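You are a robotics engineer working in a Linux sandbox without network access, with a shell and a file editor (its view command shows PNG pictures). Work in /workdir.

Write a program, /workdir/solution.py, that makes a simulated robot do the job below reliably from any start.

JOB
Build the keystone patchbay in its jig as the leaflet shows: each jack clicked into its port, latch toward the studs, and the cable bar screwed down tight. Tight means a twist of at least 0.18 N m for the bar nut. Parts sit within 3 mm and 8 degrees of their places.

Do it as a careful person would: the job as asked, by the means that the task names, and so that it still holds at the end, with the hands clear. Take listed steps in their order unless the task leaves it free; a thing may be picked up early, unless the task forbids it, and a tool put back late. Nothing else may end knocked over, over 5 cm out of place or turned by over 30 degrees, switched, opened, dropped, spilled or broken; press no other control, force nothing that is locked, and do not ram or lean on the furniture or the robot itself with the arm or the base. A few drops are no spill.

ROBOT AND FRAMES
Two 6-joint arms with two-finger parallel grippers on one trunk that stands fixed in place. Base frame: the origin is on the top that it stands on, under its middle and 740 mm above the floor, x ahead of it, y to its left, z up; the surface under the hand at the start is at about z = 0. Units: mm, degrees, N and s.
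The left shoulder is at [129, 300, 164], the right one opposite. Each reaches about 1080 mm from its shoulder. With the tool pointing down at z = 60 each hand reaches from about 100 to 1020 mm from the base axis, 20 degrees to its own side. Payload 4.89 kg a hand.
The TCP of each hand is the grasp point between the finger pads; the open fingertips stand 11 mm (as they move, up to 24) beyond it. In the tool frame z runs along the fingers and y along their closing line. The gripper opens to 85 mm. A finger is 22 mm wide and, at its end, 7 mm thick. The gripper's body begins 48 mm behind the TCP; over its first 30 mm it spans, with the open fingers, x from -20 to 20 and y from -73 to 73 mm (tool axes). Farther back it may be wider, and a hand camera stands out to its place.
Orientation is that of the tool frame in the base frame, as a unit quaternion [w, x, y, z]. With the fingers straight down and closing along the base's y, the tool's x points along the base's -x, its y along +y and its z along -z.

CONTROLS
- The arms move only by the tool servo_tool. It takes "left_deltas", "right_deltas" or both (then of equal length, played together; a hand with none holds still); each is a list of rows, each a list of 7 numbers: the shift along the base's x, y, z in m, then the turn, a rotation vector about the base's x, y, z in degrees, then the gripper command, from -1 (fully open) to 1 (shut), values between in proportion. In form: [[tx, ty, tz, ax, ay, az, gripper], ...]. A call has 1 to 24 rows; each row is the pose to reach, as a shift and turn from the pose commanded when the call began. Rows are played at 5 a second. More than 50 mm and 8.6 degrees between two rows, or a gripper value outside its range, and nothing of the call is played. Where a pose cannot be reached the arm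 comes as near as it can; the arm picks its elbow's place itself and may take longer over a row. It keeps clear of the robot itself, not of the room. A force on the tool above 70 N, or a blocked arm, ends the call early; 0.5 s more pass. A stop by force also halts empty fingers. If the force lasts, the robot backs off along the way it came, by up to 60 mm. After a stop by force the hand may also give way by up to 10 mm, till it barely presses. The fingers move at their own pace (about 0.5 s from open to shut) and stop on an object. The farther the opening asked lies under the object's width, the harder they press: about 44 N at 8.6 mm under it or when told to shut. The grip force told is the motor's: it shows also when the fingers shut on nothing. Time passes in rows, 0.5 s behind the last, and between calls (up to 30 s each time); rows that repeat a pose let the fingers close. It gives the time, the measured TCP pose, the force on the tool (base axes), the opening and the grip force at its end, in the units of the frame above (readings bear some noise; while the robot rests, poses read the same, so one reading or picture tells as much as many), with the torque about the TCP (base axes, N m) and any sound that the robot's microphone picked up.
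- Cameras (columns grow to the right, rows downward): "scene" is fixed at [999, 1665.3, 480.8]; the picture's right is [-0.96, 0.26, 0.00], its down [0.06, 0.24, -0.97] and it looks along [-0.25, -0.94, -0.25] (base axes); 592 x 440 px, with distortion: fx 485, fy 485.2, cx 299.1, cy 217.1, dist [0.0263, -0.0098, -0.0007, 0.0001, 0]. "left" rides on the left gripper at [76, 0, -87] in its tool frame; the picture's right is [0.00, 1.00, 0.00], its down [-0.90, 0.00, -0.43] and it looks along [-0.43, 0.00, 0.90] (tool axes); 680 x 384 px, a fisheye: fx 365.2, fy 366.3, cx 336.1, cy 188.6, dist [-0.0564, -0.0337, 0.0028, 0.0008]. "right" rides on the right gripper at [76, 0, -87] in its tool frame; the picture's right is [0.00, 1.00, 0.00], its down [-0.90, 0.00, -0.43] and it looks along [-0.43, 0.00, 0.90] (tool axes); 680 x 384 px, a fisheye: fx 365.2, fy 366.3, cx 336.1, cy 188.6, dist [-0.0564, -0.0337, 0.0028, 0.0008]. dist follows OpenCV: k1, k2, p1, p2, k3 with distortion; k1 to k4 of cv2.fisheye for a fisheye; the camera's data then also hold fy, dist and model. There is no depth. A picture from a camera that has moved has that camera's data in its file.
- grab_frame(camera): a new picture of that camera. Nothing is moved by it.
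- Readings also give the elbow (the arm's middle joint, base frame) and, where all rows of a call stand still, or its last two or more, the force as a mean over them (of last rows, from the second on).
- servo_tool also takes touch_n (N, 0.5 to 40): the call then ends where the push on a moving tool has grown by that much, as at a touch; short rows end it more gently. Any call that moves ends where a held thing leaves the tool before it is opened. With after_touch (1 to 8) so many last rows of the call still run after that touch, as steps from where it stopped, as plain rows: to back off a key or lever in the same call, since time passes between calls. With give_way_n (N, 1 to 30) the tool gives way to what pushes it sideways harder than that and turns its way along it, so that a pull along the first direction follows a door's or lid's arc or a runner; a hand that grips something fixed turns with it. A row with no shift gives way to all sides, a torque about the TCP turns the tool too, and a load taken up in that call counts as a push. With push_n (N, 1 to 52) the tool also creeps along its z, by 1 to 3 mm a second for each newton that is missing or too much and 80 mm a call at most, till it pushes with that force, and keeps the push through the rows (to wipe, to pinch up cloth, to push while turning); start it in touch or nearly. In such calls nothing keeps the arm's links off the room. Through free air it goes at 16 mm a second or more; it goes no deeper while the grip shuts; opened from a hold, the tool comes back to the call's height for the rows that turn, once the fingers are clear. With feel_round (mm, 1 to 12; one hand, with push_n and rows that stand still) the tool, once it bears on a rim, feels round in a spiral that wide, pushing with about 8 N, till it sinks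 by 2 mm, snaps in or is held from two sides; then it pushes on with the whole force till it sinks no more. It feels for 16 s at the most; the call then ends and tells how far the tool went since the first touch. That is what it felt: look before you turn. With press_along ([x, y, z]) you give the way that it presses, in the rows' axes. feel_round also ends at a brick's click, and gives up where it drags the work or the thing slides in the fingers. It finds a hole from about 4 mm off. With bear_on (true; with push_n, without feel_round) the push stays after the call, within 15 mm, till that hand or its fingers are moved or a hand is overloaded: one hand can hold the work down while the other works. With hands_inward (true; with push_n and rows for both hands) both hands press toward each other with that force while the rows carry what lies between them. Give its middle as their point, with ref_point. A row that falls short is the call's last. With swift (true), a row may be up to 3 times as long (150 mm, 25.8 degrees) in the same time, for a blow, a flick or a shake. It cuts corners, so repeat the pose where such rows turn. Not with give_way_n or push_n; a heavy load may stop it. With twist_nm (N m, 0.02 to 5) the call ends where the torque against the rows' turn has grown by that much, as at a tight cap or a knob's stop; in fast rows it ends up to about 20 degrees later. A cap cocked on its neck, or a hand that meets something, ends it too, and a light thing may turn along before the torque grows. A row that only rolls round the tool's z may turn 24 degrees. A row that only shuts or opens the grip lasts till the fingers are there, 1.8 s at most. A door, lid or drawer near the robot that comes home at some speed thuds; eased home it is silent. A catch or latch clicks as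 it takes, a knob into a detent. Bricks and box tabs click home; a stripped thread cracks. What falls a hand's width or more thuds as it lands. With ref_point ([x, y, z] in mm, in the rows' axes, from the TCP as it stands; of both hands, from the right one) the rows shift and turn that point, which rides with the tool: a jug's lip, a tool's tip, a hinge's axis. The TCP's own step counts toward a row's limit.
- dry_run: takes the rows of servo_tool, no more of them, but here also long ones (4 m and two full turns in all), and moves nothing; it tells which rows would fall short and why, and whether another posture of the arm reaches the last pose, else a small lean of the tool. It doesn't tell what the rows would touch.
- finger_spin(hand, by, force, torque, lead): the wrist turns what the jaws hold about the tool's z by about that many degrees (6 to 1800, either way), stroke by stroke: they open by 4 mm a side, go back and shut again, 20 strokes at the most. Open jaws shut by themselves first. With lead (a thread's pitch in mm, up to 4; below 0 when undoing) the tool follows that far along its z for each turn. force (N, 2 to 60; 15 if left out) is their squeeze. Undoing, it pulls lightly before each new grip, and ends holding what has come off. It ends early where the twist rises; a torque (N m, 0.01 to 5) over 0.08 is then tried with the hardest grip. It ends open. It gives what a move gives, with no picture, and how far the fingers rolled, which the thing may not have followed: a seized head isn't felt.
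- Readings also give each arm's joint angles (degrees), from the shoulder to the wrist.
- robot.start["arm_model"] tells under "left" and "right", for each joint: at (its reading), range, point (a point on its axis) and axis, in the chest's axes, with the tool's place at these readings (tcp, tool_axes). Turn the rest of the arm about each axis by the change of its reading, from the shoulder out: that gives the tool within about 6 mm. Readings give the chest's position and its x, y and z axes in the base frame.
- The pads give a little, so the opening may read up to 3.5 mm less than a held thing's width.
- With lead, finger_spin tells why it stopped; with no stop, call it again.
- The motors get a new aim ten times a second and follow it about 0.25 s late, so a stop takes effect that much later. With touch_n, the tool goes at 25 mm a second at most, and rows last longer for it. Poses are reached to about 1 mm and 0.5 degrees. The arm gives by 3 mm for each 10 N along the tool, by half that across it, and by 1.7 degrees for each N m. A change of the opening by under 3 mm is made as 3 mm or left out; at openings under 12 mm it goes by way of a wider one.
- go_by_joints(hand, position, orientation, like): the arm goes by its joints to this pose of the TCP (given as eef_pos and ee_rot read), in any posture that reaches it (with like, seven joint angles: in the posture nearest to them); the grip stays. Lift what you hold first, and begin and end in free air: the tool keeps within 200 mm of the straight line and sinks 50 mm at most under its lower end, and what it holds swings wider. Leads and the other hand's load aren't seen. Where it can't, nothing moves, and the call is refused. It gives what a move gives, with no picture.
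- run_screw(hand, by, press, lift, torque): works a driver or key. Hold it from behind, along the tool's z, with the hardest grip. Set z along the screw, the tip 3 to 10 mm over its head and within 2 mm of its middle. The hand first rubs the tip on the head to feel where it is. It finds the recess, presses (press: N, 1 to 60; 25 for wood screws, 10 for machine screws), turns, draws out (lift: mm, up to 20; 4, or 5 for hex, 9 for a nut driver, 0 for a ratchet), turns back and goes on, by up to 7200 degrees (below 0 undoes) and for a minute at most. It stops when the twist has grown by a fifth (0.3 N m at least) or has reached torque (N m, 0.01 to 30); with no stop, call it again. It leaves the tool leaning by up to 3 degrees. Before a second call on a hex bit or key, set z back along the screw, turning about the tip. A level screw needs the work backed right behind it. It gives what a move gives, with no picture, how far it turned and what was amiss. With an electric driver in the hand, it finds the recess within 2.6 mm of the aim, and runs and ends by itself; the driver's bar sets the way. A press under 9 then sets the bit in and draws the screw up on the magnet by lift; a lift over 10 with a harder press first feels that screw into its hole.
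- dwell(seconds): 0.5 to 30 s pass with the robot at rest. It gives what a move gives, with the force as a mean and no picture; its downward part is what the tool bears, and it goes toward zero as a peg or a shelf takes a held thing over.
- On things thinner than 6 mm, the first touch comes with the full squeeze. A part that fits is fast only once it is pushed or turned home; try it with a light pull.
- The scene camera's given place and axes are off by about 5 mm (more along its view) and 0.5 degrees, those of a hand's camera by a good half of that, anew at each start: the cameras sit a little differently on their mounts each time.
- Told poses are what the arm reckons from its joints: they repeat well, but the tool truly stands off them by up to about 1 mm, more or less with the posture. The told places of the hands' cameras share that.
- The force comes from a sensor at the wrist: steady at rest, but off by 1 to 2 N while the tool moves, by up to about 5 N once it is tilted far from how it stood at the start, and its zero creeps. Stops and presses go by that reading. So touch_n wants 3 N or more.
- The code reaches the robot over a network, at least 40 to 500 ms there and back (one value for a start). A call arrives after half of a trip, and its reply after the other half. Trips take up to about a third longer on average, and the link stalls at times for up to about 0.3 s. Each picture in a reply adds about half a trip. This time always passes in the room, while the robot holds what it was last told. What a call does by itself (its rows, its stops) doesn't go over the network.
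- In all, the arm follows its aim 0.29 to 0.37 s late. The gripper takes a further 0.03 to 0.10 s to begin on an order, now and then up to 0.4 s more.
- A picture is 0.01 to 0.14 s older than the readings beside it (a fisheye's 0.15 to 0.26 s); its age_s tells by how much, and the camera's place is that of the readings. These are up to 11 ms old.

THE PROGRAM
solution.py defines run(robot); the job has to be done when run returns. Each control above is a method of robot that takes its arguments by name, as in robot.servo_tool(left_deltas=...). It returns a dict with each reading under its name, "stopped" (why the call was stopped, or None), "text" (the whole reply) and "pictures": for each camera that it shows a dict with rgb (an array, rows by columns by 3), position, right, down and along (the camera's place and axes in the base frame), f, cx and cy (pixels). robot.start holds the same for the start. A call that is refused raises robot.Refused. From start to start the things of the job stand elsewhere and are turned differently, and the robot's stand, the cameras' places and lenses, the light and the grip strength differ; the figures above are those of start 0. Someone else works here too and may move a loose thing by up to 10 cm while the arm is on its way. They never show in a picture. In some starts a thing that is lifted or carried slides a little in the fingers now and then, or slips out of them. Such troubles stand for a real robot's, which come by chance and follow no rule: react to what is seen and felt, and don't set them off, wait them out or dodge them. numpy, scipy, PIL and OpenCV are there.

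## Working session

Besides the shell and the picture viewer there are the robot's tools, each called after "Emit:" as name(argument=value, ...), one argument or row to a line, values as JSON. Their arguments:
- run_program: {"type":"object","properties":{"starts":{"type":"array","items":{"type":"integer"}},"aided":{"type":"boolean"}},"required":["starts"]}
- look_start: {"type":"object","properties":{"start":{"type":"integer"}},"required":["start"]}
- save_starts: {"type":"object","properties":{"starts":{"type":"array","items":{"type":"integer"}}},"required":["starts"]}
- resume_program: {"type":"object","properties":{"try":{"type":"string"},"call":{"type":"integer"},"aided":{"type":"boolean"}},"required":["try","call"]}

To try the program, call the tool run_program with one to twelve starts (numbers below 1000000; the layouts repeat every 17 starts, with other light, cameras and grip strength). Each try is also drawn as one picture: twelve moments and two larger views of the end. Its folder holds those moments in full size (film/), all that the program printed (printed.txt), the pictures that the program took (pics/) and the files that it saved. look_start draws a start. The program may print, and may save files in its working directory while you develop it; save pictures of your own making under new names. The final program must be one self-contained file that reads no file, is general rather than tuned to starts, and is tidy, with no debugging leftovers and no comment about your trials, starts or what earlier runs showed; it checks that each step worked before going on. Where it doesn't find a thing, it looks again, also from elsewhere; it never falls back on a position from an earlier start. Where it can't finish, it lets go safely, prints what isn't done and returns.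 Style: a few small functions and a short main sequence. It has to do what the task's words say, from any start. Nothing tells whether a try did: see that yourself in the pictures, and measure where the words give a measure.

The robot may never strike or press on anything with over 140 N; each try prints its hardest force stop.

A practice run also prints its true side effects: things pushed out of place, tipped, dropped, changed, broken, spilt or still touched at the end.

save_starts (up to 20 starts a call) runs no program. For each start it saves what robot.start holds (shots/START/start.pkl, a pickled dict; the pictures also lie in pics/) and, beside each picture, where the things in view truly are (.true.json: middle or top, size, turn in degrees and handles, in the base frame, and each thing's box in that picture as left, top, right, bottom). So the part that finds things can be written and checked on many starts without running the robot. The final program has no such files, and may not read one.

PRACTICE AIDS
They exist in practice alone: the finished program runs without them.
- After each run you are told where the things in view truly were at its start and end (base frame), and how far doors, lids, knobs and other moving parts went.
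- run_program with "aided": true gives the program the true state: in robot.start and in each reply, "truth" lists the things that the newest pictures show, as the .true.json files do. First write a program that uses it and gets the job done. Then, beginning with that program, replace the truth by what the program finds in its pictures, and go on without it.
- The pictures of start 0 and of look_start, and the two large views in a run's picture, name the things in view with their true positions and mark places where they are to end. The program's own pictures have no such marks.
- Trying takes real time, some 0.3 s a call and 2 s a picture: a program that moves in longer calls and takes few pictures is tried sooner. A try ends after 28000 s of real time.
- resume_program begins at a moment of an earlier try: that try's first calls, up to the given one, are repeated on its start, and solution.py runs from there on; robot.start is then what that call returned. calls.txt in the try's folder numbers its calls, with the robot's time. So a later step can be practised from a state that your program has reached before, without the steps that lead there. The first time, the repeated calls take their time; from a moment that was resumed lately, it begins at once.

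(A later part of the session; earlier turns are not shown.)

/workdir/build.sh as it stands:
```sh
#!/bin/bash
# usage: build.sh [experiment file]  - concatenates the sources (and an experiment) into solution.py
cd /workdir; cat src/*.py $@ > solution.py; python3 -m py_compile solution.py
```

```bash
cd /workdir; cat src/e_cell.py src/f_panel.py
```

```text
# ---------------------------------------------------------------- getting about

PARKED = {"left": np.array([-160, -5, 98, 93, 90, -100.0]), "right": np.array([-35, -5, 98, 93, 90, 0.0])}
WIDE_BERTH = np.array([15, 25])
DICE = np.random.default_rng(0)
CLUTTER_TOP = 45.0
TABLE = (-3000, -3000, -100), (3000, 3000, 0)
BOARD = (-340, -100, 0), (340, 240, BOARD_TOP)
LEAFLET = shift(0, 240) @ turn(X, -35), ((-255, 0, 0), (255, 150, 335))
RESTS = [((x - 8, 109, 0), (x + 8, 151, REST_TOP)) for x in (-63, 63)]
LEADS = (-590, -112, 0), (-374, 30, 5)
FIXTURES = [((-127, -27, 0), (127, 27, PANEL_TOP)), *RESTS, LEADS,
            *(((x - 12, y - 10, 0), (x + 12, y + 10, 14.3)) for x in (-121.5, 121.5) for y in (-23.5, 23.5)),
            *(((x - 3, y - 3, 0), (x + 3, y + 3, STUD_TOP)) for x, y in STUDS),
            *(((x - 13, y - 14, 0), (x + 13, y + 14, 13)) for x in (-285, -215, 230, 290) for y in (-25, 45)),
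            *(((x - 4, 126, 0), (x + 4, 134, 21)) for x in (-250, -190, 190, 255))]


def viewing(target, yaw, lean, distance):
    """The tool pose that puts a point in the middle of the hand's picture."""
    camera = pointing((0, 0, 0), yaw, lean) @ CAMERA_MOUNT
    return pointing(target - distance * camera[:3, 2] - camera[:3, 3], yaw, lean)


def waypoints(arm, goal, count):
    """Joint angles to pass on the way to a goal: above both ends, drawn up, scattered about those, near the line."""
    def solved(poses):
        return [joints for joints in map(arm.solve, poses) if joints is not None]

    ends = np.array([arm.joints, goal])
    start, end = (arm.skeleton(joints)[0] for joints in ends)
    stops = solved(shift(z=rise) @ pose for pose in (start, end) for rise in (0, 25, 70, 190))
    stops += [np.r_[swing, PARKED[arm.name][1:5], roll] for swing, roll in ends[:, ::5]]
    scatter = DICE.choice(stops, count) + DICE.normal(0, (30, 15, 15, 15, 8, 0), (count, 6))
    scatter[::2, 5] = DICE.uniform(*sorted(ends[:, 5]), count // 2)
    poses = [arm.skeleton(joints)[0] for joints in scatter]
    for along, lean, roll in np.clip(DICE.uniform(-0.3, 1.3, (count * bool(arm.part), 3)), 0, 1):
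        axes = arm.skeleton(ends[0] + (ends[1] - ends[0]) * np.r_[[lean] * 5, roll])[0][:3, :3]
        poses.append(frame(axes, (start + along * (end - start))[:3, 3] + DICE.normal((0, 0, 15), (50, 50, 15))))
    return stops + solved(poses)


class Cell:
    """The two arms and what is known of the things around them. One arm works while the other is parked."""

    def __init__(self, robot):
        self.robot, self.panel, self.parts, self.shunned, self.phantoms = robot, None, [], [], []
        self.arms = [Arm(robot, name) for name in PARKED]

    def loose(self):
        return [part for part in self.parts if not part.fitted]

    def room(self, without=None, floor=CLUTTER_TOP):
        """What to keep clear of, with the table raised or sunk to this floor."""
        boxes = [(shift(z=floor), TABLE)]
        if self.panel is not None:
            boxes += [(shift(z=min(floor, 0)) @ self.panel, BOARD), (self.panel @ LEAFLET[0], LEAFLET[1])]
            boxes += [(self.panel, corners) for corners in FIXTURES]
        return Room(boxes + [part.box() for part in self.parts if part is not without])

    def idle_rods(self, arm):
        other = next(other for other in self.arms if other is not arm)
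        return other.skeleton(PARKED[other.name])[1]

    def routes(self, arm, goal, hand, count):
        """Clear ways to these joint angles by some of so many waypoints, the best first. A part is kept low."""
        other = next(other for other in self.arms if other is not arm)
        around = hand, self.room(), other.skeleton(other.joints)[1]
        least = np.min([arm.clearances(joints, *around) - 3 for joints in (arm.joints, goal)] + [(5, 10)], axis=0)

        def closeness(start, end):
            total = 0
            for joints in DICE.permutation(np.linspace(start, end, int(np.abs(end - start).max() / 3) + 2)):
                margins = arm.clearances(joints, *around)
                if (margins < least).any():
                    return np.inf
                total += np.maximum(WIDE_BERTH - margins, 0).sum() / 16
            return total

        stops = [stop for stop in waypoints(arm, goal, count) if (arm.clearances(stop, *around) >= least).all()]
        stops, tried = np.array([arm.joints, goal, *stops]), set()
        points = np.array([arm.skeleton(stop)[0][:3, 3] for stop in stops]) * (1, 1, 2) * bool(arm.part)
        costs = 3 + np.abs(stops[:, None] - stops).max(-1) / 5 + np.linalg.norm(points[:, None] - points, axis=-1) / 4
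        for _ in range(20 * count):
            lengths, before = csgraph.dijkstra(costs, indices=0, return_predecessors=True)
            if np.isinf(lengths[1]):
                return
            way = [(before[1], 1)]
            while way[0][0]:
                way.insert(0, (before[way[0][0]], way[0][0]))
            leg = min(set(way) - tried, key=min, default=None)
            if leg:
                tried.add(leg)
                costs[leg] += closeness(*stops[list(leg)])
            else:
                yield [joints for start, end in way for joints in arm.swing(stops[start], stops[end])]
                costs[tuple(zip(*way))] += 40

    def way(self, arm, goal, gap, then=()):
        """Tool poses on a clear way to these joint angles, which the robot can follow and go on from to some more."""
        paths = (path for count in (50, 150, 400) for path in self.routes(arm, goal, arm.balls(gap), count))
        for path in itertools.islice(paths, 0 if goal is None else 5):
            poses = [arm.skeleton(joints)[0] for joints in path]
            if arm.rehearse([*poses, *then]):
                return poses
        raise Trouble(f"the {arm.name} arm finds no clear way")

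    def park(self, arm):
        if np.abs(arm.joints - PARKED[arm.name]).max() > 3:
            arm.follow(self.way(arm, PARKED[arm.name], arm.gap))

    def go(self, arm, pose, opening=None, then=()):
        """Park the other arm, then take this one through free air to a tool pose."""
        self.park(next(other for other in self.arms if other is not arm))
        self.arms.sort(key=lambda other: other is not arm)
        arm.follow(self.way(arm, arm.solve(pose), max(arm.gap, opening or 0), then), opening)

    @contextlib.contextmanager
    def trying(self, arm, tool):
        """Remember a tool pose as one to avoid if what is done here ends in trouble."""
        self.shunned.append((arm, tool))
        yield
        self.shunned.pop()

    def shoot(self, arm):
        rods = TRUNK + [rod for each in self.arms for rod in each.skeleton(each.joints)[1][:6]]
        return Shot(self.robot.grab_frame(camera=arm.name)["pictures"][arm.name], arm, rods)

    def viewpoints(self, target, distance, arms, yaw, unlike):
        """Arms and tool poses with a free view of a point, the handiest and most unlike some shots first."""
        room, found = self.room(), []
        for arm, way, lean in itertools.product(arms, range(0, 360, 30), (0, -25, 18, -45)):
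            pose = viewing(target, way, lean, distance)
            joints = arm.solve(pose)
            if joints is None:
                continue
            idle = self.idle_rods(arm)
            margins = arm.clearances(joints, hand_balls(85), room, idle)
            eye = (pose @ CAMERA_MOUNT)[:3, 3]
            sight = rod_balls([(target + 50 * Z, eye, 25)])
            if min(*margins, rod_distance(sight, TRUNK + idle + arm.skeleton(joints)[1][:5])) > 0:
                cost = np.maximum(WIDE_BERTH - margins, 0).sum() * 4 + abs(lean) + 70 * arms.index(arm)
                cost += np.abs(joints - arm.joints).max() / 4 if yaw is None else abs((way - yaw + 180) % 360 - 180)
                for shot in unlike:
                    cost += 400 * max(0.7 - np.linalg.norm(unit(eye - target) - unit(shot.pose[:3, 3] - target)), 0)
                found.append((cost, arm, pose))
        return [choice[1:] for choice in sorted(found, key=lambda choice: choice[0])]

    def look(self, target, distance, arms=None, yaw=None, unlike=()):
        """A picture of a point from about this far, if possible with the hand turned to this yaw."""
        for farther in (0, 60, 140):
            for arm, pose in self.viewpoints(target, distance + farther, arms or list(self.arms), yaw, unlike)[:3]:
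                with contextlib.suppress(Trouble):
                    self.go(arm, pose, 85)
                    return self.shoot(arm)
        raise Trouble("no hand gets a view of that place")

    def two_looks(self, target, distance):
        first = self.look(target, distance)
        return [first, self.look(target, distance, unlike=[first])]


# ---------------------------------------------------------------- finding the panel

ON_THE_FLAT = 30, 30, 1e-3, 1e-3, 1e-3, 30
MOUNT_PLAY = 3, 3, 3, 0.1, 0.1, 0.1


def plane(xs, ys, step, z=0.0):
    x, y = np.meshgrid(np.arange(*xs, step), np.arange(*ys, step))
    return np.stack([x, y, np.full(x.shape, z)], -1)


def spot_panel(shot):
    """How much something in a shot looks like the dark panel near the edge of its board, and its pose."""
    def shades(rgb):
        light = np.log(rgb + 8)
        return np.stack([light[..., 1], 2 * (light[..., 0] - light[..., 2])], -1).astype(np.float32)

    points = plane((-400, 1100), (-1100, 1100), 4, BOARD_TOP)
    rgb, seen = shot.top_view(points)
    view, found = shades(np.where(seen[..., None], rgb, rgb[seen].mean(0))), []
    for yaw in range(0, 360, 4):
        x, y, _ = np.moveaxis(carry(turn(Z, -yaw), plane((-160, 161), (-160, 161), 4)), -1, 0)
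        pattern = np.where((y > BOARD[0][1])[..., None], (200, 164, 115), (165, 170, 168))
        pattern[(abs(x) < 128) & (abs(y) < 28)] = 60
        _, match, _, (column, row) = cv2.minMaxLoc(cv2.matchTemplate(view, shades(pattern), cv2.TM_CCOEFF_NORMED))
        found.append((match, shift(*points[row + 40, column + 40, :2]) @ turn(Z, yaw)))
    return max(found, key=lambda choice: choice[0])


def panel_patches(cell, shot, scale, extra=()):
    scene = [([box(*np.ravel(BOARD, "F"))], cell.panel), *extra]
    patches = [Patch(shot, carry(cell.panel, (x, 0, PANEL_TOP)), (95, 90 + 10 / scale), scale, scene, cell.panel[:3, 0])
               for x in (-95, 0, 95)]
    return [patch for patch in patches if patch.inside.mean() > 0.4]


def find_panel(cell):
    """Look down on the table from high up until the panel is seen."""
    for bearing in (45, 0, -45, 90, -90):
        target = carry(turn(Z, bearing), (540, 0, 0))
        with contextlib.suppress(Trouble):
            arm = next(arm for arm in cell.arms if (arm.side > 0) == (bearing > 0))
            cell.go(arm, viewing(target, bearing, -25, 560))
            shot = cell.shoot(arm)
            match, pose = spot_panel(shot)
            if match > 0.55:
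                cell.panel = pose
                for scale in (0.3, 0.5):
                    cell.panel, _ = refine(PANEL, cell.panel, panel_patches(cell, shot, scale), holding(ON_THE_FLAT))
                return
    raise Trouble("the panel was not found")


def adjust_mount(cell, arm, shots, scale):
    """Make the panel's pose and the camera's seat on the hand agree with all of the shots; the misfit left."""
    for _ in range(12):
        normal, misfits = linalg.block_diag(holding(ON_THE_FLAT), holding(MOUNT_PLAY)), []
        pull = -normal @ np.r_[np.zeros(6), step_between(np.eye(4), arm.mount_error)]
        for shot in shots:
            axes, lever = shot.pose[:3, :3], cell.panel[:3, 3] - shot.pose[:3, 3]
            seeming = np.c_[np.eye(6), -np.kron(np.eye(2), axes)]
            seeming[:3, 9:] = np.radians(np.cross(lever, axes.T)).T
            for patch in panel_patches(cell, shot, scale):
                misfit, patch_normal, patch_pull = patch.compare(PANEL, cell.panel)
                normal, pull = normal + seeming.T @ patch_normal @ seeming, pull + seeming.T @ patch_pull
                misfits.append(misfit / patch.inside.mean())
        step = 1.3 * np.linalg.solve(normal, pull)
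        cell.panel, arm.mount_error = nudged(cell.panel, step[:6]), arm.mount_error @ nudged(np.eye(4), step[6:])
        if np.abs(step).max() < 0.06 / scale:
            break
    return np.mean(misfits)


def calibrate(cell, arm, shots):
    """Learn from views of the panel how an arm's camera sits and how the wooden board looks to it."""
    rough, results = cell.panel, []
    for coarsest in (0.25, 0.35, 0.5):
        cell.panel, arm.mount_error = rough, np.eye(4)
        misfits = [adjust_mount(cell, arm, shots, scale) for scale in (coarsest, 0.7, 1.4)]
        results.append((misfits[-1], cell.panel, arm.mount_error))
    _, cell.panel, arm.mount_error = min(results, key=lambda result: result[0])
    views = [shot.top_view(carry(cell.panel, plane((-330, 330), (-90, 230), 5, BOARD_TOP))) for shot in shots]
    arm.wood = np.median(np.vstack([rgb[seen] for rgb, seen in views]), axis=0)


def get_bearings(cell):
    """Find the panel, and set both hand cameras true by it."""
    for arm in cell.arms:
        arm.move(shift(z=370 - arm.pose[2, 3]) @ arm.pose)
    find_panel(cell)
    for arm in list(cell.arms):
        target, facing = carry(cell.panel, (-50 * arm.side, 0, PANEL_TOP)), heading(cell.panel[:, 0])
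        views = (0, 260), (90, 200), (180, 260), (270, 200)
        calibrate(cell, arm, [cell.look(target, distance, [arm], facing + yaw) for yaw, distance in views])
```

```bash
cd /workdir; cat src/g_parts.py
```

```text
# ---------------------------------------------------------------- finding the parts

# Hue, its tolerance and the least saturation of each colour, in a picture balanced by the board's wood.
HUES = {"blue": (124, 35, 0.28), "green": (-127, 25, 0.35), "red": (-3, 17, 0.45),
        "orange": (-39, 14, 0.58), "yellow": (-79, 11, 0.5)}
KINDS = dict.fromkeys(["blue", "green", "red", "orange", "white"], JACK) | {"yellow": NUT, "steel": SPACER}
GREYS = {"white": "plastic", "steel": "metal"}
TABLE_TO_WOOD = np.array([0.88, 1.06, 1.42])
COLOUR_WEIGHT, LEANING_GAIN, LEAST_SHARE, MOST_LEFT = 4.0, 300.0, 0.35, 0.7
LOOKALIKES = [box(*np.ravel(corners, "F")) for corners in [((-124, -27, BOARD_TOP), (-100, -9, PANEL_TOP)), *RESTS]]
OVER_THE_BOARD = [(x, 60, yaw) for x, first in ((320, 90), (110, 270), (-110, 90), (-320, 270))
                  for yaw in (first, 360 - first)]
AROUND_THE_BOARD = [(-400, 330, 0), (-250, -200, 0), (400, -150, 0), (450, 330, 0)]


class Part:
    """A part of the kit: roughly placed until it has been examined, loose until it has been fitted."""

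    def __init__(self, kind, colour, pose, score=0.0):
        self.kind, self.colour, self.pose, self.score = kind, colour, pose, score
        self.examined = self.flat = self.fitted = False

    def __str__(self):
        return f"{self.colour} {self.kind.name}"

    def box(self):
        half = self.kind.half
        if not self.examined:
            half = half + (4, 4, 0) if self.kind is not JACK else np.array([20, 20, half[2]])
        return self.pose, (-half, half)

    def distance(self, other):
        """How far the middle of another part is from this one's box."""
        return Room([self.box()]).clearance(np.array([[*other.pose[:3, 3], 0]]))


def above(values, level, softness):
    return np.clip((values - level) / softness + 0.5, 0, 1).astype(np.float32)


def ground_level(cell, points):
    """The height of the panel, the board or the table under some points."""
    x, y, _ = np.moveaxis(carry(inverse(cell.panel), points), -1, 0)
    return np.max([top * ((x0 < x) & (x < x1) & (y0 < y) & (y < y1))
                   for (x0, y0, _), (x1, y1, top) in (BOARD, FIXTURES[0])], axis=0)


def within_bounds(cell, points):
    """Which points are places for a part: short of the leads' plugs, the leaflet and the robot's feet."""
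    x, y, _ = np.moveaxis(carry(inverse(cell.panel), points), -1, 0)
    feet = [np.linalg.norm((points - foot)[..., :2], axis=-1) for foot in [0] + [arm.shoulder for arm in cell.arms]]
    return (x > -520) & ((y < 255) | (np.abs(x) > 265)) & (np.min(feet, axis=0) > 75)


def gleams(contrast, pale, step):
    """Where a short bright streak runs between darker flanks, as along a steel tube; step is the grid's in mm."""
    def disc(radius):
        return cv2.getStructuringElement(cv2.MORPH_ELLIPSE, (2 * int(radius / step) + 1,) * 2)

    ridge = cv2.morphologyEx(cv2.blur(np.maximum(contrast, -0.6), (3, 3)), cv2.MORPH_TOPHAT, disc(8))
    streaks = cv2.dilate(above(ridge, 0.24, 0.1) * pale, disc(3.5))
    _, labels, boxes, _ = cv2.connectedComponentsWithStats((streaks > 0.3).astype(np.uint8))
    return streaks * (np.hypot(*boxes.T[2:4]) * step < 65)[labels]


def evidence(cell, shot, points, known):
    """How much each of a level grid of points shows of each colour, and which are seen beside some known parts."""
    def tones(rgb):
        red, green, blue = np.moveaxis(np.log((rgb + 8.0) / (shot.arm.wood + 8)), -1, 0)
        return (red + green + blue) / 3, (red - green + 0.2) + 1j * (blue - green - 0.32)

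    rgb, seen = shot.top_view(points)
    light, tone = tones(rgb)
    step = np.linalg.norm(points[0, 1, :2] - points[0, 0, :2])
    ground = np.where((seen & (light > -0.65))[..., None], rgb, np.minimum(shot.arm.wood * TABLE_TO_WOOD, 255))
    ground_light, ground_tone = tones(cv2.medianBlur(ground.astype(np.uint8), 2 * int(32 / step) + 1))
    maps = {colour: above(np.abs(tone), least, 0.1)
            * above(tolerance, np.abs(np.angle(tone * np.exp(-1j * np.radians(hue)), deg=True)), 6)
            for colour, (hue, tolerance, least) in HUES.items()}
    eye = shot.pose[:3, 3]
    behind = eye + (points - eye) * (eye[2] - BOARD_TOP) / (eye[2] - points[..., 2:])
    on_board = ndimage.binary_erosion(ground_level(cell, behind) > 0, iterations=3, border_value=1)
    on_wood, contrast = above(np.abs(ground_tone), 0.25, 0.1), light - ground_light
    maps["pale"] = above(0.22, np.abs(tone), 0.1) * above(np.where(on_board, light, contrast), -0.45, 0.2)
    maps["white"] = maps["pale"] * above(contrast, 0.13 - 0.3 * on_wood, 0.1)
    gleam = gleams(contrast, maps["pale"] * ~on_board, step) * above(0.25, np.abs(tone), 0.1)
    maps["plastic"], maps["metal"] = (np.where(on_board, maps["pale"], on_table) for on_table in (maps["white"], gleam))
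    maps["dark"], maps["light"] = above(-contrast, 0.7, 0.3), contrast.astype(np.float32)
    maps["odd"] = above(np.hypot(contrast, 1.5 * np.abs(tone - ground_tone)), 0.2, 0.2)
    for shape, pose in [(LOOKALIKES, cell.panel)] + [(part.kind.shape, part.pose) for part in known]:
        hit = cast(eye, unit(points - eye).reshape(-1, 3), shape, pose)[0].reshape(seen.shape) < np.inf
        seen &= ~ndimage.binary_dilation(hit, iterations=2)
    return maps, seen


def disc_mean(values, outer, inner=0.0):
    distance = np.hypot(*np.mgrid[-9:10, -9:10]) * 1.5
    weights = above(outer, distance, 1.5) * above(distance, inner - 1, 1.5)
    return cv2.filter2D(values, -1, weights / weights.sum())


def likeness(cell, shots, places):
    """For each colour: how much it looks as if such a part were at each place, and how well that is seen."""
    sums, weights = collections.defaultdict(float), collections.defaultdict(float)
    for shot, height in itertools.product(shots, (12, 34)):
        points, eye = places + height * Z, shot.pose[:3, 3]
        maps, seen = evidence(cell, shot, points, [part for part in cell.parts if part.fitted or part.kind is BAR])
        weight = disc_mean(seen.astype(np.float32), 7) ** 4 * (400 / np.linalg.norm(points - eye, axis=-1)) ** 4
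        if height == 12:
            scores = {colour: disc_mean(maps[colour], 8) for colour in [*HUES, "white"]}
            scores["yellow"] = np.maximum(scores["yellow"], disc_mean(maps["yellow"], 12, 9))
            scores |= {name: disc_mean(maps[name], 6) for name in GREYS.values()}
        else:
            bore = disc_mean(maps["light"], 6.5, 5) - disc_mean(maps["light"], 2)
            scores = {"steel": np.clip(bore / 0.6, 0, 1) * disc_mean(maps["pale"], 6.5, 5)}
        for colour, score in scores.items():
            sums[colour], weights[colour] = sums[colour] + weight * score, weights[colour] + weight
    return {colour: sums[colour] / (weights[colour] + 0.15) for colour in sums}, weights


def spot_parts(cell, shots, wanted=None, least=0.55):
    """Put what the shots show in the place of the loose parts known there. Any grey thing may be a wanted pale part."""
    places = carry(cell.panel, plane((-540, 640), (-340, 480), 1.5))
    places[..., 2] = ground_level(cell, places)
    scores, weights = likeness(cell, shots, places)
    if wanted in GREYS:
        scores[wanted] = np.maximum(scores[wanted], 0.74 * np.abs(scores[GREYS[wanted]]) ** 0.6)
    if wanted == "steel":
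        scores["white"] *= 0
    cell.parts = [part for part in cell.parts if part.fitted or part.kind is BAR
                  or weights[part.colour].flat[np.linalg.norm(places - part.pose[:3, 3], axis=-1).argmin()] < 0.6]
    found, possible = [], within_bounds(cell, places)
    for colour, kind in KINDS.items():
        blobs, count = ndimage.label(scores[colour] * possible > least)
        found += [Part(kind, colour, shift(*places[blob].mean(0) + kind.half[2] * Z), scores[colour][blob].max())
                  for blob in (blobs == number + 1 for number in range(count))]
    for part in sorted(found, key=lambda part: -part.score):
        if all(apart(part.pose, other.pose)[0] > 16 for other in cell.parts):
            cell.parts.append(part)


class Search:
    """The colours that some shots show around a point, to lay the shape of a part over."""

    def __init__(self, cell, part, shots, reach):
        self.kind, size = part.kind, np.linalg.norm(part.kind.half)
        self.step = max(1, size / 40)
        self.rim = int(reach / self.step) + 1
        half = (int((1.25 * size + 4) / self.step) + self.rim) * self.step
        self.points = plane((-half, half + 0.1), (-half, half + 0.1), self.step) + part.pose[:3, 3]
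        self.views = []
        names = GREYS.get(part.colour, part.colour), "plastic" if part.colour == "white" else "pale", "dark", "odd"
        alike = [other for other in cell.parts if (other.fitted or other.kind is BAR) and part.kind is not BAR
                 and (other.colour == part.colour or part.kind is SPACER)]
        for shot in shots:
            maps, seen = evidence(cell, shot, self.points, alike)
            maps = np.stack([(maps[name] - 0.45) * seen for name in names], -1)
            self.views.append((shot.pose[:3, 3], maps.astype(np.float32), seen))

    def match(self, pose):
        """The pose shifted to where its paints fit best, how much speaks for it, and what share of the most."""
        core, patterns, score = self.points[self.rim:-self.rim, self.rim:-self.rim], [], 0.0
        for eye, maps, _ in self.views:
            depth, _, paint = cast(eye, unit(core - eye).reshape(-1, 3), self.kind.shape, pose)
            if self.kind is SPACER and self.kind.round(pose):
                paint[paint == BODY] = OTHER  # Standing steel mirrors the ground.
            covered = depth.reshape(core.shape[:2]) < np.inf
            pattern = np.eye(4)[paint.reshape(covered.shape)] * covered[..., None] * (1, 1, 2.5, 0.2)
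            patterns.append(0.55 * pattern.sum(-1))
            fringe = ndimage.binary_dilation(covered, iterations=4) & ~ndimage.binary_dilation(covered)
            pattern[..., BODY] -= 0.5 * (fringe - fringe.sum() / fringe.size)
            score = score + cv2.matchTemplate(maps, pattern.astype(np.float32), cv2.TM_CCORR)
        _, best, _, (column, row) = cv2.minMaxLoc(score)
        most = sum((pattern * np.maximum(seen[row:row + len(core), column:column + len(core)], 0.25)).sum()
                   for pattern, (_, _, seen) in zip(patterns, self.views))
        return shift((column - self.rim) * self.step, (row - self.rim) * self.step) @ pose, best, best / most


def part_patches(cell, part, pose, shots, scale):
    size = 2 * np.linalg.norm(part.kind.half) + 14
    scene = [([box(*np.ravel(BOARD, "F")), *PANEL], cell.panel)]
    scene += [(other.kind.shape, other.pose) for other in cell.parts if other.examined and other is not part]
    return [Patch(shot, pose[:3, 3], (size, size), scale * min(1, 130 / size), scene) for shot in shots]


def best_fit(cell, part, shots, search, guesses, give):
    """Refine some guesses of a part's pose as far as they may give; the least cost and the pose with it."""
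    def cost(fit):
        return fit[1] - COLOUR_WEIGHT * search.match(fit[0])[1]

    def refined(pose, patches):
        return refine(part.kind.shape, pose, patches, holding(give) + part.kind.sameness(pose))

    patches = part_patches(cell, part, guesses[0], shots, 1)
    rough, _ = min((refined(pose, patches) for pose in guesses), key=cost)
    fine = refined(rough, part_patches(cell, part, rough, shots, 2))
    return cost(fine) / len(shots), fine[0]


def supports(cell, part):
    """The heights of the things that a part may be lying on."""
    reach = part.kind.half.max() + 10
    levels = set(ground_level(cell, part.pose[:3, 3] + plane((-reach, reach + 1), (-reach, reach + 1), reach / 2)).flat)
    levels |= {round(other.pose[2, 3] + other.kind.half[2]) for other in cell.parts if other.fitted
               and other.distance(part) < reach}
    return sorted(levels | {REST_TOP} if part.kind is BAR else levels)


def flat_guesses(part, search, levels):
    """The likeliest poses of a part that rests on one of these levels, the best first."""
    guesses = []
    for level, rest in itertools.product(levels, part.kind.rests):
        poses = part.kind.resting(rest, np.r_[part.pose[:2, 3], level], 4 if part.kind is BAR else 12)
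        matches = [search.match(pose) for pose in poses]
        scores = np.array([score for _, score, _ in matches])
        guesses += itertools.compress(matches, scores == ndimage.maximum_filter1d(scores, 3, mode="wrap"))
    return [pose for pose, _, share in sorted(guesses, key=lambda guess: -guess[1]) if share > 0.2][:8]


def signs(cell, part, pose, shots):
    """Whether the colours, and whether the edges in some shots speak for a part at this pose."""
    patches = part_patches(cell, part, pose, shots, 2)
    with_it, without = np.sum([patch.misfits(part.kind.shape, pose) for patch in patches], axis=0)
    there = Search(cell, Part(part.kind, part.colour, pose), shots, 2)
    return there.match(pose)[2] > LEAST_SHARE, with_it < MOST_LEFT * without


def examine(cell, part, shots):
    """Find just how a part lies from close shots of it; whether it is there at all."""
    kind, reach = part.kind, 120 if part.kind is BAR else 18
    for _ in range(3):
        search, levels = Search(cell, part, shots, reach), supports(cell, part)
        guesses = flat_guesses(part, search, levels)
        if not guesses:
            return False
        if np.abs(guesses[0] - part.pose)[:2, 3].max() < reach / 2:
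            break
        part.pose = guesses[0]
    flat_cost, flat = best_fit(cell, part, shots, search, guesses, ON_THE_FLAT)
    matches = [search.match(kind.lowered(frame(tilted[:3, :3], part.pose[:3, 3]), level))
               for pose in guesses[:2 if kind is BAR else 8] for tilted in kind.tilted(pose) for level in levels]
    guesses = [flat] + [pose for pose, _, _ in sorted(matches, key=lambda guess: -guess[1])[:7]]
    free_cost, free = best_fit(cell, part, shots, search, guesses, (5, 5, 3, 8, 8, 8))
    pose = free if free_cost < flat_cost - LEANING_GAIN and max(apart(flat, free)) > 3 else flat
    if not (all(signs(cell, part, pose, shots)) and within_bounds(cell, pose[:3, 3])):
        return False
    part.pose, part.flat, part.examined = pose, pose is flat, True
    return True


def inspect(cell, part):
    """Look closely at a part and at its neighbours, and forget those that are not there; whether the part is."""
    near = [other for other in cell.parts if not other.examined and other is not part and part.distance(other) < 50]
    part.examined = False
    with contextlib.suppress(Trouble):
        shots = cell.two_looks(part.pose[:3, 3], 300 if part.kind is BAR else 175)
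        for each in [other for other in near if other.kind is not BAR] + [part]:
            examine(cell, each, shots)
    for other in [*near, part]:
        if not (other.examined or other.kind is BAR):
            cell.parts.remove(other)
            cell.phantoms.append(other)
    if part.examined:
        cell.parts = [other for other in cell.parts if other is part or other.fitted or part.distance(other) > 0]
    return part.examined


def survey(cell, wanted=None, attempt=0):
    """Look over the board and the table around it for the loose parts, in each attempt from other sides."""
    facing, shots = heading(cell.panel[:, 0]) + 45 * attempt, []
    for x, y, yaw in OVER_THE_BOARD + AROUND_THE_BOARD * (attempt > 2):
        with contextlib.suppress(Trouble):
            shots.append(cell.look(carry(cell.panel, (x, y, 16)), 380, yaw=facing + yaw))
    spot_parts(cell, shots, wanted, 0.55 - 0.05 * attempt)


def doubts(cell, part):
    """How often a hand has failed near a part, or a close look has found no such part there."""
    return (sum(apart(tool, part.pose)[0] < 35 for _, tool in cell.shunned)
            + sum(other.colour == part.colour and apart(other.pose, part.pose)[0] < 20 for other in cell.phantoms))


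def locate(cell, seat):
    """A loose part for a seat, examined. Looks again, near its last place and then everywhere, if it is not there."""
    def promise(part):
        trust = min(part.score, 0.75) + np.isinf(part.score) * (doubts(cell, part) < 5) - 0.15 * doubts(cell, part)
        return 1000 * trust - apart(part.pose, cell.panel @ seat.pose)[0] / 2

    parts = []
    for attempt in range(4):
        if attempt == 1 and parts:
            with contextlib.suppress(Trouble):
                spot_parts(cell, cell.two_looks(parts[0].pose[:3, 3], 380), seat.colour)
        elif attempt:
            survey(cell, seat.colour, attempt)
        parts = [part for part in cell.loose() if part.kind is seat.kind and part.colour == seat.colour]
        parts = sorted((part for part in parts if attempt or doubts(cell, part) < 5), key=promise, reverse=True)
        for part in parts[:6 if attempt else 1]:
            if part in cell.parts and inspect(cell, part):
                return part
    raise Trouble(f"no {seat.colour} {seat.kind.name} was found")
```

```bash
cd /workdir; cat lg.sh; cat dbg.py; cat drops.py inj.py; cat mkresume.py; cat dev.py
```

```text
#!/bin/bash
# context of the troubles in a run: lg.sh run [before] [after]
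grep -B${2:-8} -A${3:-6} "Trouble\|Traceback" runs/$1/log.txt | cut -c1-${4:-210} | sed 's/; the commanded pose is now the measured one//'


import pickle, time, traceback
np.set_printoptions(suppress=True, precision=1, linewidth=200)
LOG = open("log.txt", "w"); STATE = dict(calls=0, t=0, truth=None, shots=[], depth=0, marks=[])
_print = print
def log(*a): _print(f"{STATE['calls']:4d} {STATE['t']:6.0f} " + " " * STATE["depth"], *a, file=LOG, flush=True)
def print(*a):
    log(*a)
    if not str(a[0]).startswith((" ", "Done")): _print(" ".join(map(str, a))[:110])
class Proxy:
    def __init__(s, r): s.r, s.start, s.Refused = r, r.start, r.Refused
    def __getattr__(s, n):
        def call(**k):
            STATE["calls"] += 1
            try: out = getattr(s.r, n)(**k)
            except s.Refused as e: log("refused", n, e); raise
            STATE["t"] = out.get("time_s", STATE["t"])
            if n == "grab_frame": STATE["truth"] = out.get("truth")
            heard = [l for l in out["text"].split("\n") if "heard" in l or l.startswith("hardest") and l != STATE.get("hardest")]
            for l in heard:
                if l.startswith("hardest"): STATE["hardest"] = l; _print(l)
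            opts = {a: b for a, b in k.items() if "deltas" not in a}
            if n not in ("dry_run", "grab_frame") and (heard or out.get("stopped") or opts):
                h = k.get("hand") or [a for a in k if "deltas" in a][0][:-7]
                log(" ", n[:6], opts, "z", out[h + "_eef_pos"][2], "F", out[h + "_wrist_force"], "Tz", out[h + "_wrist_torque"][2], "gap", out[h + "_finger_gap"], ("touch" if "as was asked" in str(out.get("stopped")) else str(out.get("stopped") or "")[:150]), *heard)
            return out
        return call
def truth_near(pose):
    T = [t for t in STATE["truth"] or [] if "centre" in t]
    if not T: return ""
    t = min(T, key=lambda t: np.linalg.norm(np.subtract(t["centre"], pose[:3, 3])))
    return f"| {t['name']} true-est {np.subtract(t['centre'], pose[:3, 3])} tilt {t.get('tilt')} est {np.degrees(np.arccos(np.clip(pose[2, 2], -1, 1))):.0f}"
def loc(cell, pose): return carry(inverse(cell.panel), pose[:3, 3])
def wrap(name, after):
    f = globals()[name]
    def g(*a, **k):
        out = f(*a, **k); after(out, *a, **k); return out
    globals()[name] = g
_shoot = Cell.shoot
def shoot(s, arm):
    shot = _shoot(s, arm)
    STATE["shots"].append(dict(call=STATE["calls"], name=arm.name, gap=arm.gap, pose=arm.pose, joints=[(a.name, a.joints) for a in s.arms], truth=STATE["truth"], grasp=arm.grasp,
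        part=arm.part and (arm.part.kind.name, arm.part.colour), lens={k: v for k, v in shot.lens.items() if k != "rgb"}))
    if arm.part: log("held", f"gap {arm.gap}", truth_near(arm.held()))
    return shot
Cell.shoot = shoot
def _moved(m, cell, *a):
    if m is None: return log("MOVE none")
    lean = lambda P: round(np.degrees(np.arccos(min(1, -(P @ m.grasp)[2, 2]))))
    log("MOVE", m.part.colour, m.arm.name, loc(cell, m.start), "->", "seat" if m.final else loc(cell, m.end), "lean", lean(m.start), lean(m.end), "width", round(m.part.kind.width(m.grasp), 1), "CRAMPED" * bool(m.opening - m.part.kind.width(m.grasp) < 10))
wrap("next_move", _moved)
wrap("seen_panel", lambda p, cell, *a: log("panel", step_between(cell.panel, p @ cell.panel)))
wrap("examine", lambda ok, cell, part, *a, **k: log("examine", part.colour, ok, loc(cell, part.pose), "flat" if part.flat else "LEANING", truth_near(part.pose)))
wrap("seen_at", lambda pose, cell, part, start, *a, **k: log("seen_at", step_between(start, pose), truth_near(pose)))
wrap("spot_parts", lambda _, cell, *a, **k: log("spotted", [(p.colour, *loc(cell, p.pose)[:2].round().astype(int).tolist(), round(float(p.score), 2)) for p in cell.parts if not p.fitted]))
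wrap("calibrate", lambda _, cell, arm, *a: log("calibrated", arm.name, step_between(np.eye(4), arm.mount_error), cell.panel[:2, 3], round(heading(cell.panel[:, 0]), 2)))
def snapshot(cell, tag):
    STATE["marks"].append(dict(call=STATE["calls"], tag=tag, panel=cell.panel, order=[a.name for a in cell.arms], arms={a.name: (a.mount_error, a.wood, a.aim, a.opening, a.tare) for a in cell.arms},
        parts=[(p.kind.name, p.colour, p.pose, p.score, p.examined, p.flat, p.fitted) for p in cell.parts]))
    pickle.dump((STATE["shots"], STATE["marks"]), open("data.pkl", "wb"))
_locate = locate
def locate(cell, seat):
    STATE["cell"] = cell; snapshot(cell, seat.name); log("LOCATE", seat.name); return _locate(cell, seat)
_run = run
def run(robot):
    t0 = time.time()
    try: (resume if "RESUME" in globals() else _run)(Proxy(robot))
    except SystemExit: pass
    except Exception: log(traceback.format_exc()); _print(traceback.format_exc()[-700:])
    if "cell" in STATE: snapshot(STATE["cell"], "end")
    _print("sim", STATE["t"], "real", round(time.time() - t0), "calls", STATE["calls"])

def resume(robot):
    import base64
    m, model = pickle.loads(base64.b64decode(RESUME)); robot.start = dict(model, **robot.start); cell = Cell(robot); STATE["calls"] = m["call"]
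    cell.panel = m["panel"]; cell.arms.sort(key=lambda a: m["order"].index(a.name))
    for a in cell.arms: a.mount_error, a.wood, a.aim, a.opening, a.tare = m["arms"][a.name]
    for n, c, pose, score, ex, flat, fit in m["parts"]:
        p = Part({k.name: k for k in (JACK, NUT, SPACER, BAR)}[n], c, pose, score); p.examined, p.flat, p.fitted = ex, flat, fit; cell.parts.append(p)
    to_do = list(seats()); k = [s.name for s in to_do].index(m["tag"])
    build(cell, globals().get("PICK", lambda x: x)(to_do[k:]))
CHANCE = dict(jack=0.15, spacer=0.5, bar=0.7, nut=0.45)

NAMES = {"jack": "panel jack", "spacer": "spacer tube", "nut": "bar nut", "bar": "cable bar"}
INJ = dict(n=collections.Counter(), rng=None)
_take = take
def take(cell, move):
    _take(cell, move)
    tag, arm = STATE["marks"][-1]["tag"], move.arm
    rng = INJ["rng"] = INJ["rng"] or np.random.default_rng(int(abs(move.start[:3, 3].sum()) * 1000))
    if INJ["n"][tag] >= 2 or rng.random() > CHANCE[move.part.kind.name]: return
    INJ["n"][tag] += 1
    a, b = (shift(z=HOVER) @ p @ arm.grasp for p in (move.start, move.end))
    arm.rise(HOVER)
    for t in (min(rng.uniform(-0.1, 1.4), 1), 1, 0):
        try: cell.go(arm, nudged(a, step_between(a, b) * max(t, 0) + np.r_[rng.normal(0, 8, 2), rng.uniform(0, 50), rng.normal(0, 4, 3)])); break
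        except Trouble as e:
            if "left the tool" in str(e): raise
    at = loc(cell, arm.held()); arm.grip(arm.gap + 14); arm.grip(0); cell.shoot(arm)
    raise Trouble(f"INJECTED at {at.round()}")
_locate2 = locate
def locate(cell, seat):
    part = _locate2(cell, seat)
    T = [t for t in STATE["truth"] if t["name"] == NAMES[seat.kind.name]]
    if not T or min(np.linalg.norm(t["centre"] - part.pose[:3, 3]) for t in T) > 4: log("Trouble FALSE FIND", part, loc(cell, part.pose))
    return part
def build(cell, to_do):
    for seat in to_do[:]:
        if install(cell, seat): print(f"Done: {seat.name}."); to_do.remove(seat)
        elif seat.kind is not JACK: break
    cell.park(cell.arms[0])
import pickle,sys,base64,os
d,call=sys.argv[1],int(sys.argv[2]); marks=pickle.load(open(f'runs/{d}/data.pkl','rb'))[1]
m=[m for m in marks if m['call']<=call and m['tag']!='end'][-1]; st=pickle.load(open('shots/0/start.pkl','rb'))
open('res.py','w').write('\nRESUME=%r\n'%base64.b64encode(pickle.dumps((m,{'arm_model':st['arm_model']})))+(f'PICK=lambda x:{sys.argv[3]}\n' if len(sys.argv)>3 else ''))
os.system('./build.sh dbg.py res.py '+os.environ.get('EXTRA','')); print('resume',d,'at call',m['call'],m['tag'])
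import os, glob, pickle, json, time
exec(''.join(open(f).read() for f in sorted(glob.glob('/workdir/src/*.py'))))
from PIL import Image
import cam
np.set_printoptions(suppress=True,precision=2,linewidth=200)
class FakeArm:
    def __init__(s): s.gap=85.; s.mount_error=np.eye(4)
def tile(ims,cols,out,zoom=1):
    ims=[cv2.resize(np.clip(m,0,255).astype(np.uint8),None,fx=zoom,fy=zoom,interpolation=cv2.INTER_CUBIC) if zoom!=1 else np.clip(m,0,255).astype(np.uint8) for m in ims]
    h=max(m.shape[0] for m in ims); w=max(m.shape[1] for m in ims)
    W=np.zeros((h*((len(ims)+cols-1)//cols),w*cols,3),np.uint8)
    for i,m in enumerate(ims): W[(i//cols)*h:(i//cols)*h+m.shape[0],(i%cols)*w:(i%cols)*w+m.shape[1]]=m if m.ndim==3 else m[...,None]
    Image.fromarray(W).save(out)
def loadshot(f,A):
    d=pickle.load(open(f,'rb')); A.gap=d['gap']; return Shot(d['lens'],A,TRUNK)
def adj(s,P):
    R=s.pose[:3,:3]; lever=P[:3,3]-s.pose[:3,3]
    J=np.zeros((6,12)); J[:,:6]=np.eye(6); J[:3,6:9]=-R; J[3:,9:]=-R; J[:3,9:]=np.radians(np.cross(lever,R.T)).T
    return J
def fitdims(D,keys,model,P,ps,gain=1.3,h=.3):
    def res(d):
        S=model(d); return np.concatenate([((p.rgb-p.shade(p.draw(S,Q)[1]))*p.inside[...,None]).ravel() for p,Q in zip(ps,P)])
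    r=res(D); w=1/(1+(r/20)**2); J=np.array([(res(dict(D,**{k:D[k]+h}))-res(dict(D,**{k:D[k]-h})))/(2*h) for k in keys])
    d=-np.linalg.solve((J*w)@J.T+1e3*np.eye(len(J)),(J*w)@r)
    for k,v in zip(keys,d): D[k]=round(float(D[k]+gain*np.clip(v,-.7,.7)),2)
def outline(p,S,J,gain=1.3,z=2):
    f=p.draw(S,J)[1]; im=cv2.resize(np.clip(p.rgb*gain,0,255),None,fx=z,fy=z,interpolation=cv2.INTER_CUBIC)
    f=cv2.resize(cv2.medianBlur(f.astype(np.float32),3),None,fx=z,fy=z,interpolation=cv2.INTER_NEAREST)
    e=np.zeros(f.shape,bool); e[1:]|=f[1:]!=f[:-1]; e[:,1:]|=f[:,1:]!=f[:,:-1]; im[e]=im[e]*.4+np.array([0,255,0])*.6; return im
def big(im,z=2): return cv2.resize(np.clip(im,0,255),None,fx=z,fy=z,interpolation=cv2.INTER_CUBIC)
class FakeRobot:
    class Refused(Exception): pass
    def __init__(s):
        s.start=pickle.load(open('/workdir/shots/0/start.pkl','rb'))
def loadrun(d):
    P,T,_,_,out=pickle.load(open(d+'/data.pkl','rb')); cell=Cell(FakeRobot()); arms={a.name:a for a in cell.arms}; S={}
    for k,v in out.items():
        for n,j in v['joints']: arms[n].joints=j
        arms[v['name']].gap=v['gap']; S[k]=Shot(v['lens'],arms[v['name']],TRUNK+[r for a in cell.arms for r in a.skeleton(a.joints)[1][:6]]); S[k].joints=v['joints']
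    cell.panel=P
    return cell,P,T,S
def ortho(s,P,z=17,res=1,xs=(-520,520),ys=(-200,300)):
    g=np.stack(np.meshgrid(np.arange(*xs,res),np.arange(*ys,res)[::-1],[z]),-1)[:,:,0]
    rgb,ins=s.sample(carry(P,g)); return rgb*ins[...,None]
def loadcal(r):
    cell,P,T,S=loadrun(r); C=pickle.load(open('/workdir/cal.pkl','rb'))
    for a in cell.arms: a.mount_error,cell.panel,a.wood=C[r,a.name]
    return cell,P,T,S
RUNS=sorted(glob.glob('runs/01[89]_*'))
KINDN={k.name:k for k in (JACK,NUT,SPACER,BAR)}
def restore(cell,m):
    cell.panel=m['panel']; cell.arms.sort(key=lambda a:m['order'].index(a.name)); cell.parts=[]
    for a in cell.arms: a.mount_error,a.wood,a.aim,a.opening,a.tare=m['arms'][a.name]
    for n,c,pose,score,ex,flat,fit in m['parts']:
        p=Part(KINDN[n],c,pose,score); p.examined,p.flat,p.fitted=ex,flat,fit; cell.parts.append(p)
def loadtry(d,call,span=40):
    shots,marks=pickle.load(open(d+'/data.pkl','rb')); cell=Cell(FakeRobot()); restore(cell,([m for m in marks if m['call']<=call] or marks)[-1 if marks[0]['call']<=call else 0]); arms={a.name:a for a in cell.arms}; S={}
    files=sorted((f for f in glob.glob(d+'/pics/*.png') if '/000_' not in f),key=lambda f:int(os.path.basename(f).split('_')[0]))
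    for v,f in zip(shots[::-1],files[::-1]):
        assert v['name'] in f
        if abs(v['call']-call)>span: continue
        for n,j in v['joints']: arms[n].joints=j
        arms[v['name']].gap=v['gap']; s=S[v['call']]=Shot(dict(v['lens'],rgb=np.array(Image.open(f).convert('RGB'))),arms[v['name']],TRUNK+[r for a in cell.arms for r in a.skeleton(a.joints)[1][:6]]); s.v=v
    for v in shots:
        if v['call']<=call:
            for n,j in v['joints']: arms[n].joints=j
    return cell,S
def local(cell,p): return carry(inverse(cell.panel),p)
```

```bash
cd /workdir; cp -r src src_v6; ./build.sh; wc -l solution.py; grep -n "Trouble\|Done\|MOVE\|examine\|panel \[" runs/048_start81/log.txt | tail -90 | cut -c1-200
```

```text
1696 solution.py
294: 955   1771  examine white True [-89.4 -66.8  23.6] flat | panel jack true-est [ 0.4 -0.5  0.3] tilt 0 est 0
295: 955   1771  MOVE white right [-89.4 -66.8  23.6] -> seat lean 0 0 width 24.6 
302: 972   1811  panel [ 1.1  0.6 -0.   0.  -0.   0.2]
305: 978   1822  Done: the white jack in port 5.
307: 984   1829  examine steel True [-133.7  194.7   25.1] flat | spacer tube true-est [-0.2  0.3 -0.1] tilt 0 est 0
308: 984   1829  MOVE steel left [-133.7  194.7   25.1] -> seat lean 0 0 width 14.1 
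315:1000   1858  panel [ 1.5  0.3 -0.  -0.  -0.  -0.4]
320:1011   1892  panel [-2.3 -0.5 -0.  -0.  -0.   0.1]
321:1011   1892  Done: the spacer on stud 1.
323:1017   1901  examine steel True [ 49.2 201.   25.2] flat | spacer tube true-est [-0.4  0.1 -0.1] tilt 0 est 0
324:1017   1901  MOVE steel right [ 49.2 201.   25.2] -> [90.  72.  25.1] lean 15 15 width 14.1 
329:1041   1946  examine steel True [89.8 71.9 25.1] flat | spacer tube true-est [ 0.1  0.5 -0.1] tilt 0 est 0
330:1041   1946  MOVE steel right [89.8 71.9 25.1] -> seat lean 0 0 width 14.1 
337:1053   1960  panel [-0.3  2.2  0.  -0.   0.   0.4]
341:1061   1977  panel [-1.8  2.1  0.  -0.   0.   0.4]
342:1061   1977  Trouble with the spacer on stud 2: the steel spacer stands too high in its seat.
344:1067   1983  examine steel True [111.6  12.2  33.3] flat | spacer tube true-est [-0.1  0.3  0.7] tilt 0 est 0
345:1067   1983  MOVE steel right [111.6  12.2  33.3] -> seat lean 0 0 width 14.1 
351:1078   2001  Done: the spacer on stud 2.
353:1084   2008  examine white True [  3.4 131.3  22.6] flat | cable bar true-est [0.2 0.6 0.4] tilt 0 est 0
354:1084   2008  MOVE white right [  3.4 131.3  22.6] -> seat lean 0 0 width 18.0 
361:1100   2050  Trouble with the cable bar on the spacers: INJECTED at [  3.  94. 125.].
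363:1106   2056  examine white True [ 3.3 96.2 10.6] flat | cable bar true-est [ 0.1 -0.1  0.4] tilt 0 est 0
364:1106   2056  MOVE white right [ 3.3 96.2 10.6] -> seat lean 0 0 width 18.0 
370:1122   2109  Trouble with the cable bar on the spacers: INJECTED at [  8.  33. 141.].
372:1128   2115  examine white True [ 1.1 43.8 10.6] flat | cable bar true-est [-0.1 -0.4  0.4] tilt 0 est 0
373:1128   2115  MOVE none
376:1133   2157  Trouble with the cable bar on the spacers: no hand can get hold of the white bar where it lies.
378:1139   2163  examine white True [41.6 53.8 10.6] flat | cable bar true-est [-0.8  0.5  0.4] tilt 0 est 0
379:1139   2163  MOVE white right [41.6 53.8 10.6] -> seat lean 0 0 width 18.0 
386:1151   2208  panel [-2.6 -0.4 -0.  -0.  -0.   0. ]
391:1160   2236  panel [ 0.3  0.1 -0.  -0.   0.   0.1]
392:1160   2236  Done: the cable bar on the spacers.
394:1166   2247  examine yellow True [ 14.7 -60.6  15.6] flat | bar nut true-est [-0.1  0.1  0.4] tilt 0 est 0
395:1166   2247  MOVE yellow right [ 14.7 -60.6  15.6] -> seat lean 0 0 width 26.2 
402:1178   2263  panel [ 0.4  0.7 -0.   0.   0.  -0. ]
405:1188   2281  Trouble with the nut on stud 1: the yellow nut is not in the fingers as it should be.
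407:1194   2287  examine yellow False [-109.2   13.9   68.9] flat | spacer tube true-est [ -3.   -2.9 -34.9] tilt 0 est 0
409:1206   2302  examine yellow True [-154.2  -52.1   15.6] flat | bar nut true-est [0.4 0.7 0.4] tilt 180 est 180
410:1206   2302  MOVE yellow left [-154.2  -52.1   15.6] -> [-135.   -66.    21.1] lean 60 30 width 26.2 
414:1225   2349  Trouble with the nut on stud 1: INJECTED at [-152.  -62.   75.].
416:1231   2356  examine yellow False [-151.9  -62.2   21.5] flat | bar nut true-est [ 63.3 -16.8  -1.5] tilt 90 est 146
418:1243   2372  examine yellow True [-185.    -5.2   21. ] flat | bar nut true-est [-0.6 -0.5 -1.1] tilt 90 est 90
419:1243   2372  MOVE yellow left [-185.    -5.2   21. ] -> [-172.    15.    15.6] lean 30 60 width 26.2 
424:1258   2397  Trouble with the nut on stud 1: INJECTED at [-157.    3.  105.].
426:1264   2404  examine yellow True [-184.4   -0.3   21. ] flat | bar nut true-est [-0.7 -0.6 -1.1] tilt 90 est 90
427:1264   2404  MOVE yellow left [-184.4   -0.3   21. ] -> [-172.    15.    15.6] lean 60 30 width 26.2 
432:1285   2444  examine yellow True [-171.7   15.5   15.6] flat | bar nut true-est [-0.  -0.5  0.4] tilt 0 est 0
433:1285   2444  MOVE yellow left [-171.7   15.5   15.6] -> seat lean 0 0 width 26.2 
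440:1297   2458  panel [ 0.5  0.2  0.   0.   0.  -0. ]
443:1307   2476  Trouble with the nut on stud 1: the yellow nut is not in the fingers as it should be.
445:1313   2482  examine yellow False [-109.    13.6   68.4] flat | spacer tube true-est [ -2.7  -3.1 -34.4] tilt 0 est 0
447:1325   2502  examine yellow True [281.   67.2  15.7] flat | bar nut true-est [-0.5  0.6  0.4] tilt 3 est 0
448:1325   2502  MOVE yellow left [281.   67.2  15.7] -> seat lean 0 0 width 26.2 
455:1337   2520  panel [0.8 0.3 0.  0.  0.  0.1]
458:1347   2538  Trouble with the nut on stud 1: the yellow nut is not in the fingers as it should be.
460:1353   2544  examine yellow False [-108.4   14.2   67.2] flat | spacer tube true-est [ -2.7  -2.2 -33.2] tilt 0 est 0
462:1365   2562  examine yellow True [-172.1  -16.    21. ] flat | bar nut true-est [ 0.2  1.1 -1.1] tilt 90 est 90
463:1365   2562  MOVE yellow left [-172.1  -16.    21. ] -> [-180.   -66.    15.6] lean 60 30 width 26.2 
468:1385   2594  examine yellow True [-179.1  -67.1   15.5] flat | bar nut true-est [0.7 0.3 0.4] tilt 0 est 0
469:1385   2594  MOVE yellow left [-179.1  -67.1   15.5] -> seat lean 0 0 width 26.2 
476:1397   2610  panel [-0.  0.  0.  0.  0. -0.]
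479:1407   2628  Trouble with the nut on stud 1: the yellow nut is not in the fingers as it should be.
481:1413   2634  examine yellow True [-138.6   10.8   18.7] flat | bar nut true-est [-0.4  0.9  0.3] tilt 158 est 47
482:1413   2634  MOVE yellow left [-138.6   10.8   18.7] -> [-172.    15.    15.6] lean 32 15 width 26.2 
487:1434   2670  examine yellow True [-177.4   14.    15.6] flat | bar nut true-est [0.1 0.5 0.4] tilt 180 est 180
488:1434   2670  MOVE yellow left [-177.4   14.    15.6] -> [-135.   -66.    21.1] lean 60 30 width 26.2 
493:1455   2719  examine yellow True [-134.5  -66.5   21. ] flat | bar nut true-est [-0.4 -1.4 -1.1] tilt 90 est 90
494:1455   2719  MOVE yellow left [-134.5  -66.5   21. ] -> [-172.    15.    15.6] lean 45 45 width 26.2 
499:1476   2756  examine yellow True [-171.9   17.1   15.6] flat | bar nut true-est [-0.2  0.5  0.4] tilt 0 est 0
500:1476   2756  MOVE yellow left [-171.9   17.1   15.6] -> seat lean 0 0 width 26.2 
507:1488   2773  panel [ 0.8 -0.   0.   0.   0.   0.2]
510:1498   2790  Trouble with the nut on stud 1: the yellow nut is not in the fingers as it should be.
512:1504   2796  examine yellow False [-108.5   14.1   67.9] flat | spacer tube true-est [ -2.7  -2.3 -33.9] tilt 0 est 0
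514:1516   2815  examine yellow True [-157.8   62.    15.6] flat | bar nut true-est [-0.4  0.1  0.4] tilt 0 est 0
515:1516   2815  MOVE yellow left [-157.8   62.    15.6] -> seat lean 0 0 width 26.2 
522:1528   2829  panel [ 1.1  0.4  0.   0.   0.  -0. ]
525:1538   2848  Trouble with the nut on stud 1: the yellow nut is not in the fingers as it should be.
527:1544   2854  examine yellow False [-129.3   18.1   18.7] flat | bar nut true-est [5.8 4.6 1.3] tilt 154 est 48
529:1556   2874  examine yellow True [-140.3   82.1   21.1] flat | bar nut true-est [ 0.5 -0.4 -1.1] tilt 90 est 90
530:1556   2874  examine yellow True [-134.8   19.6   18.7] flat | bar nut true-est [1.  1.7 1.3] tilt 154 est 48
531:1556   2874  MOVE yellow left [-134.8   19.6   18.7] -> seat lean 47 0 width 26.2 
538:1568   2892  panel [1.1 0.  0.  0.  0.  0.2]
541:1578   2910  Trouble with the nut on stud 1: the yellow nut is not in the fingers as it should be.
543:1584   2916  examine yellow False [-108.6   13.5   67. ] flat | spacer tube true-est [ -2.4  -2.8 -33. ] tilt 0 est 0
545:1597   2937  examine yellow True [-141.    82.2   21.1] flat | bar nut true-est [-0.1 -0.8 -1.1] tilt 90 est 90
546:1597   2937  examine yellow True [-162.2   17.7   15.6] flat | bar nut true-est [ 0.  -0.1  0.4] tilt 0 est 0
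547:1597   2937  MOVE yellow left [-162.2   17.7   15.6] -> seat lean 0 0 width 26.2 
554:1609   2952  panel [1.  0.1 0.  0.  0.  0.1]
557:1619   2969  Trouble with the nut on stud 1: the yellow nut is not in the fingers as it should be.
```

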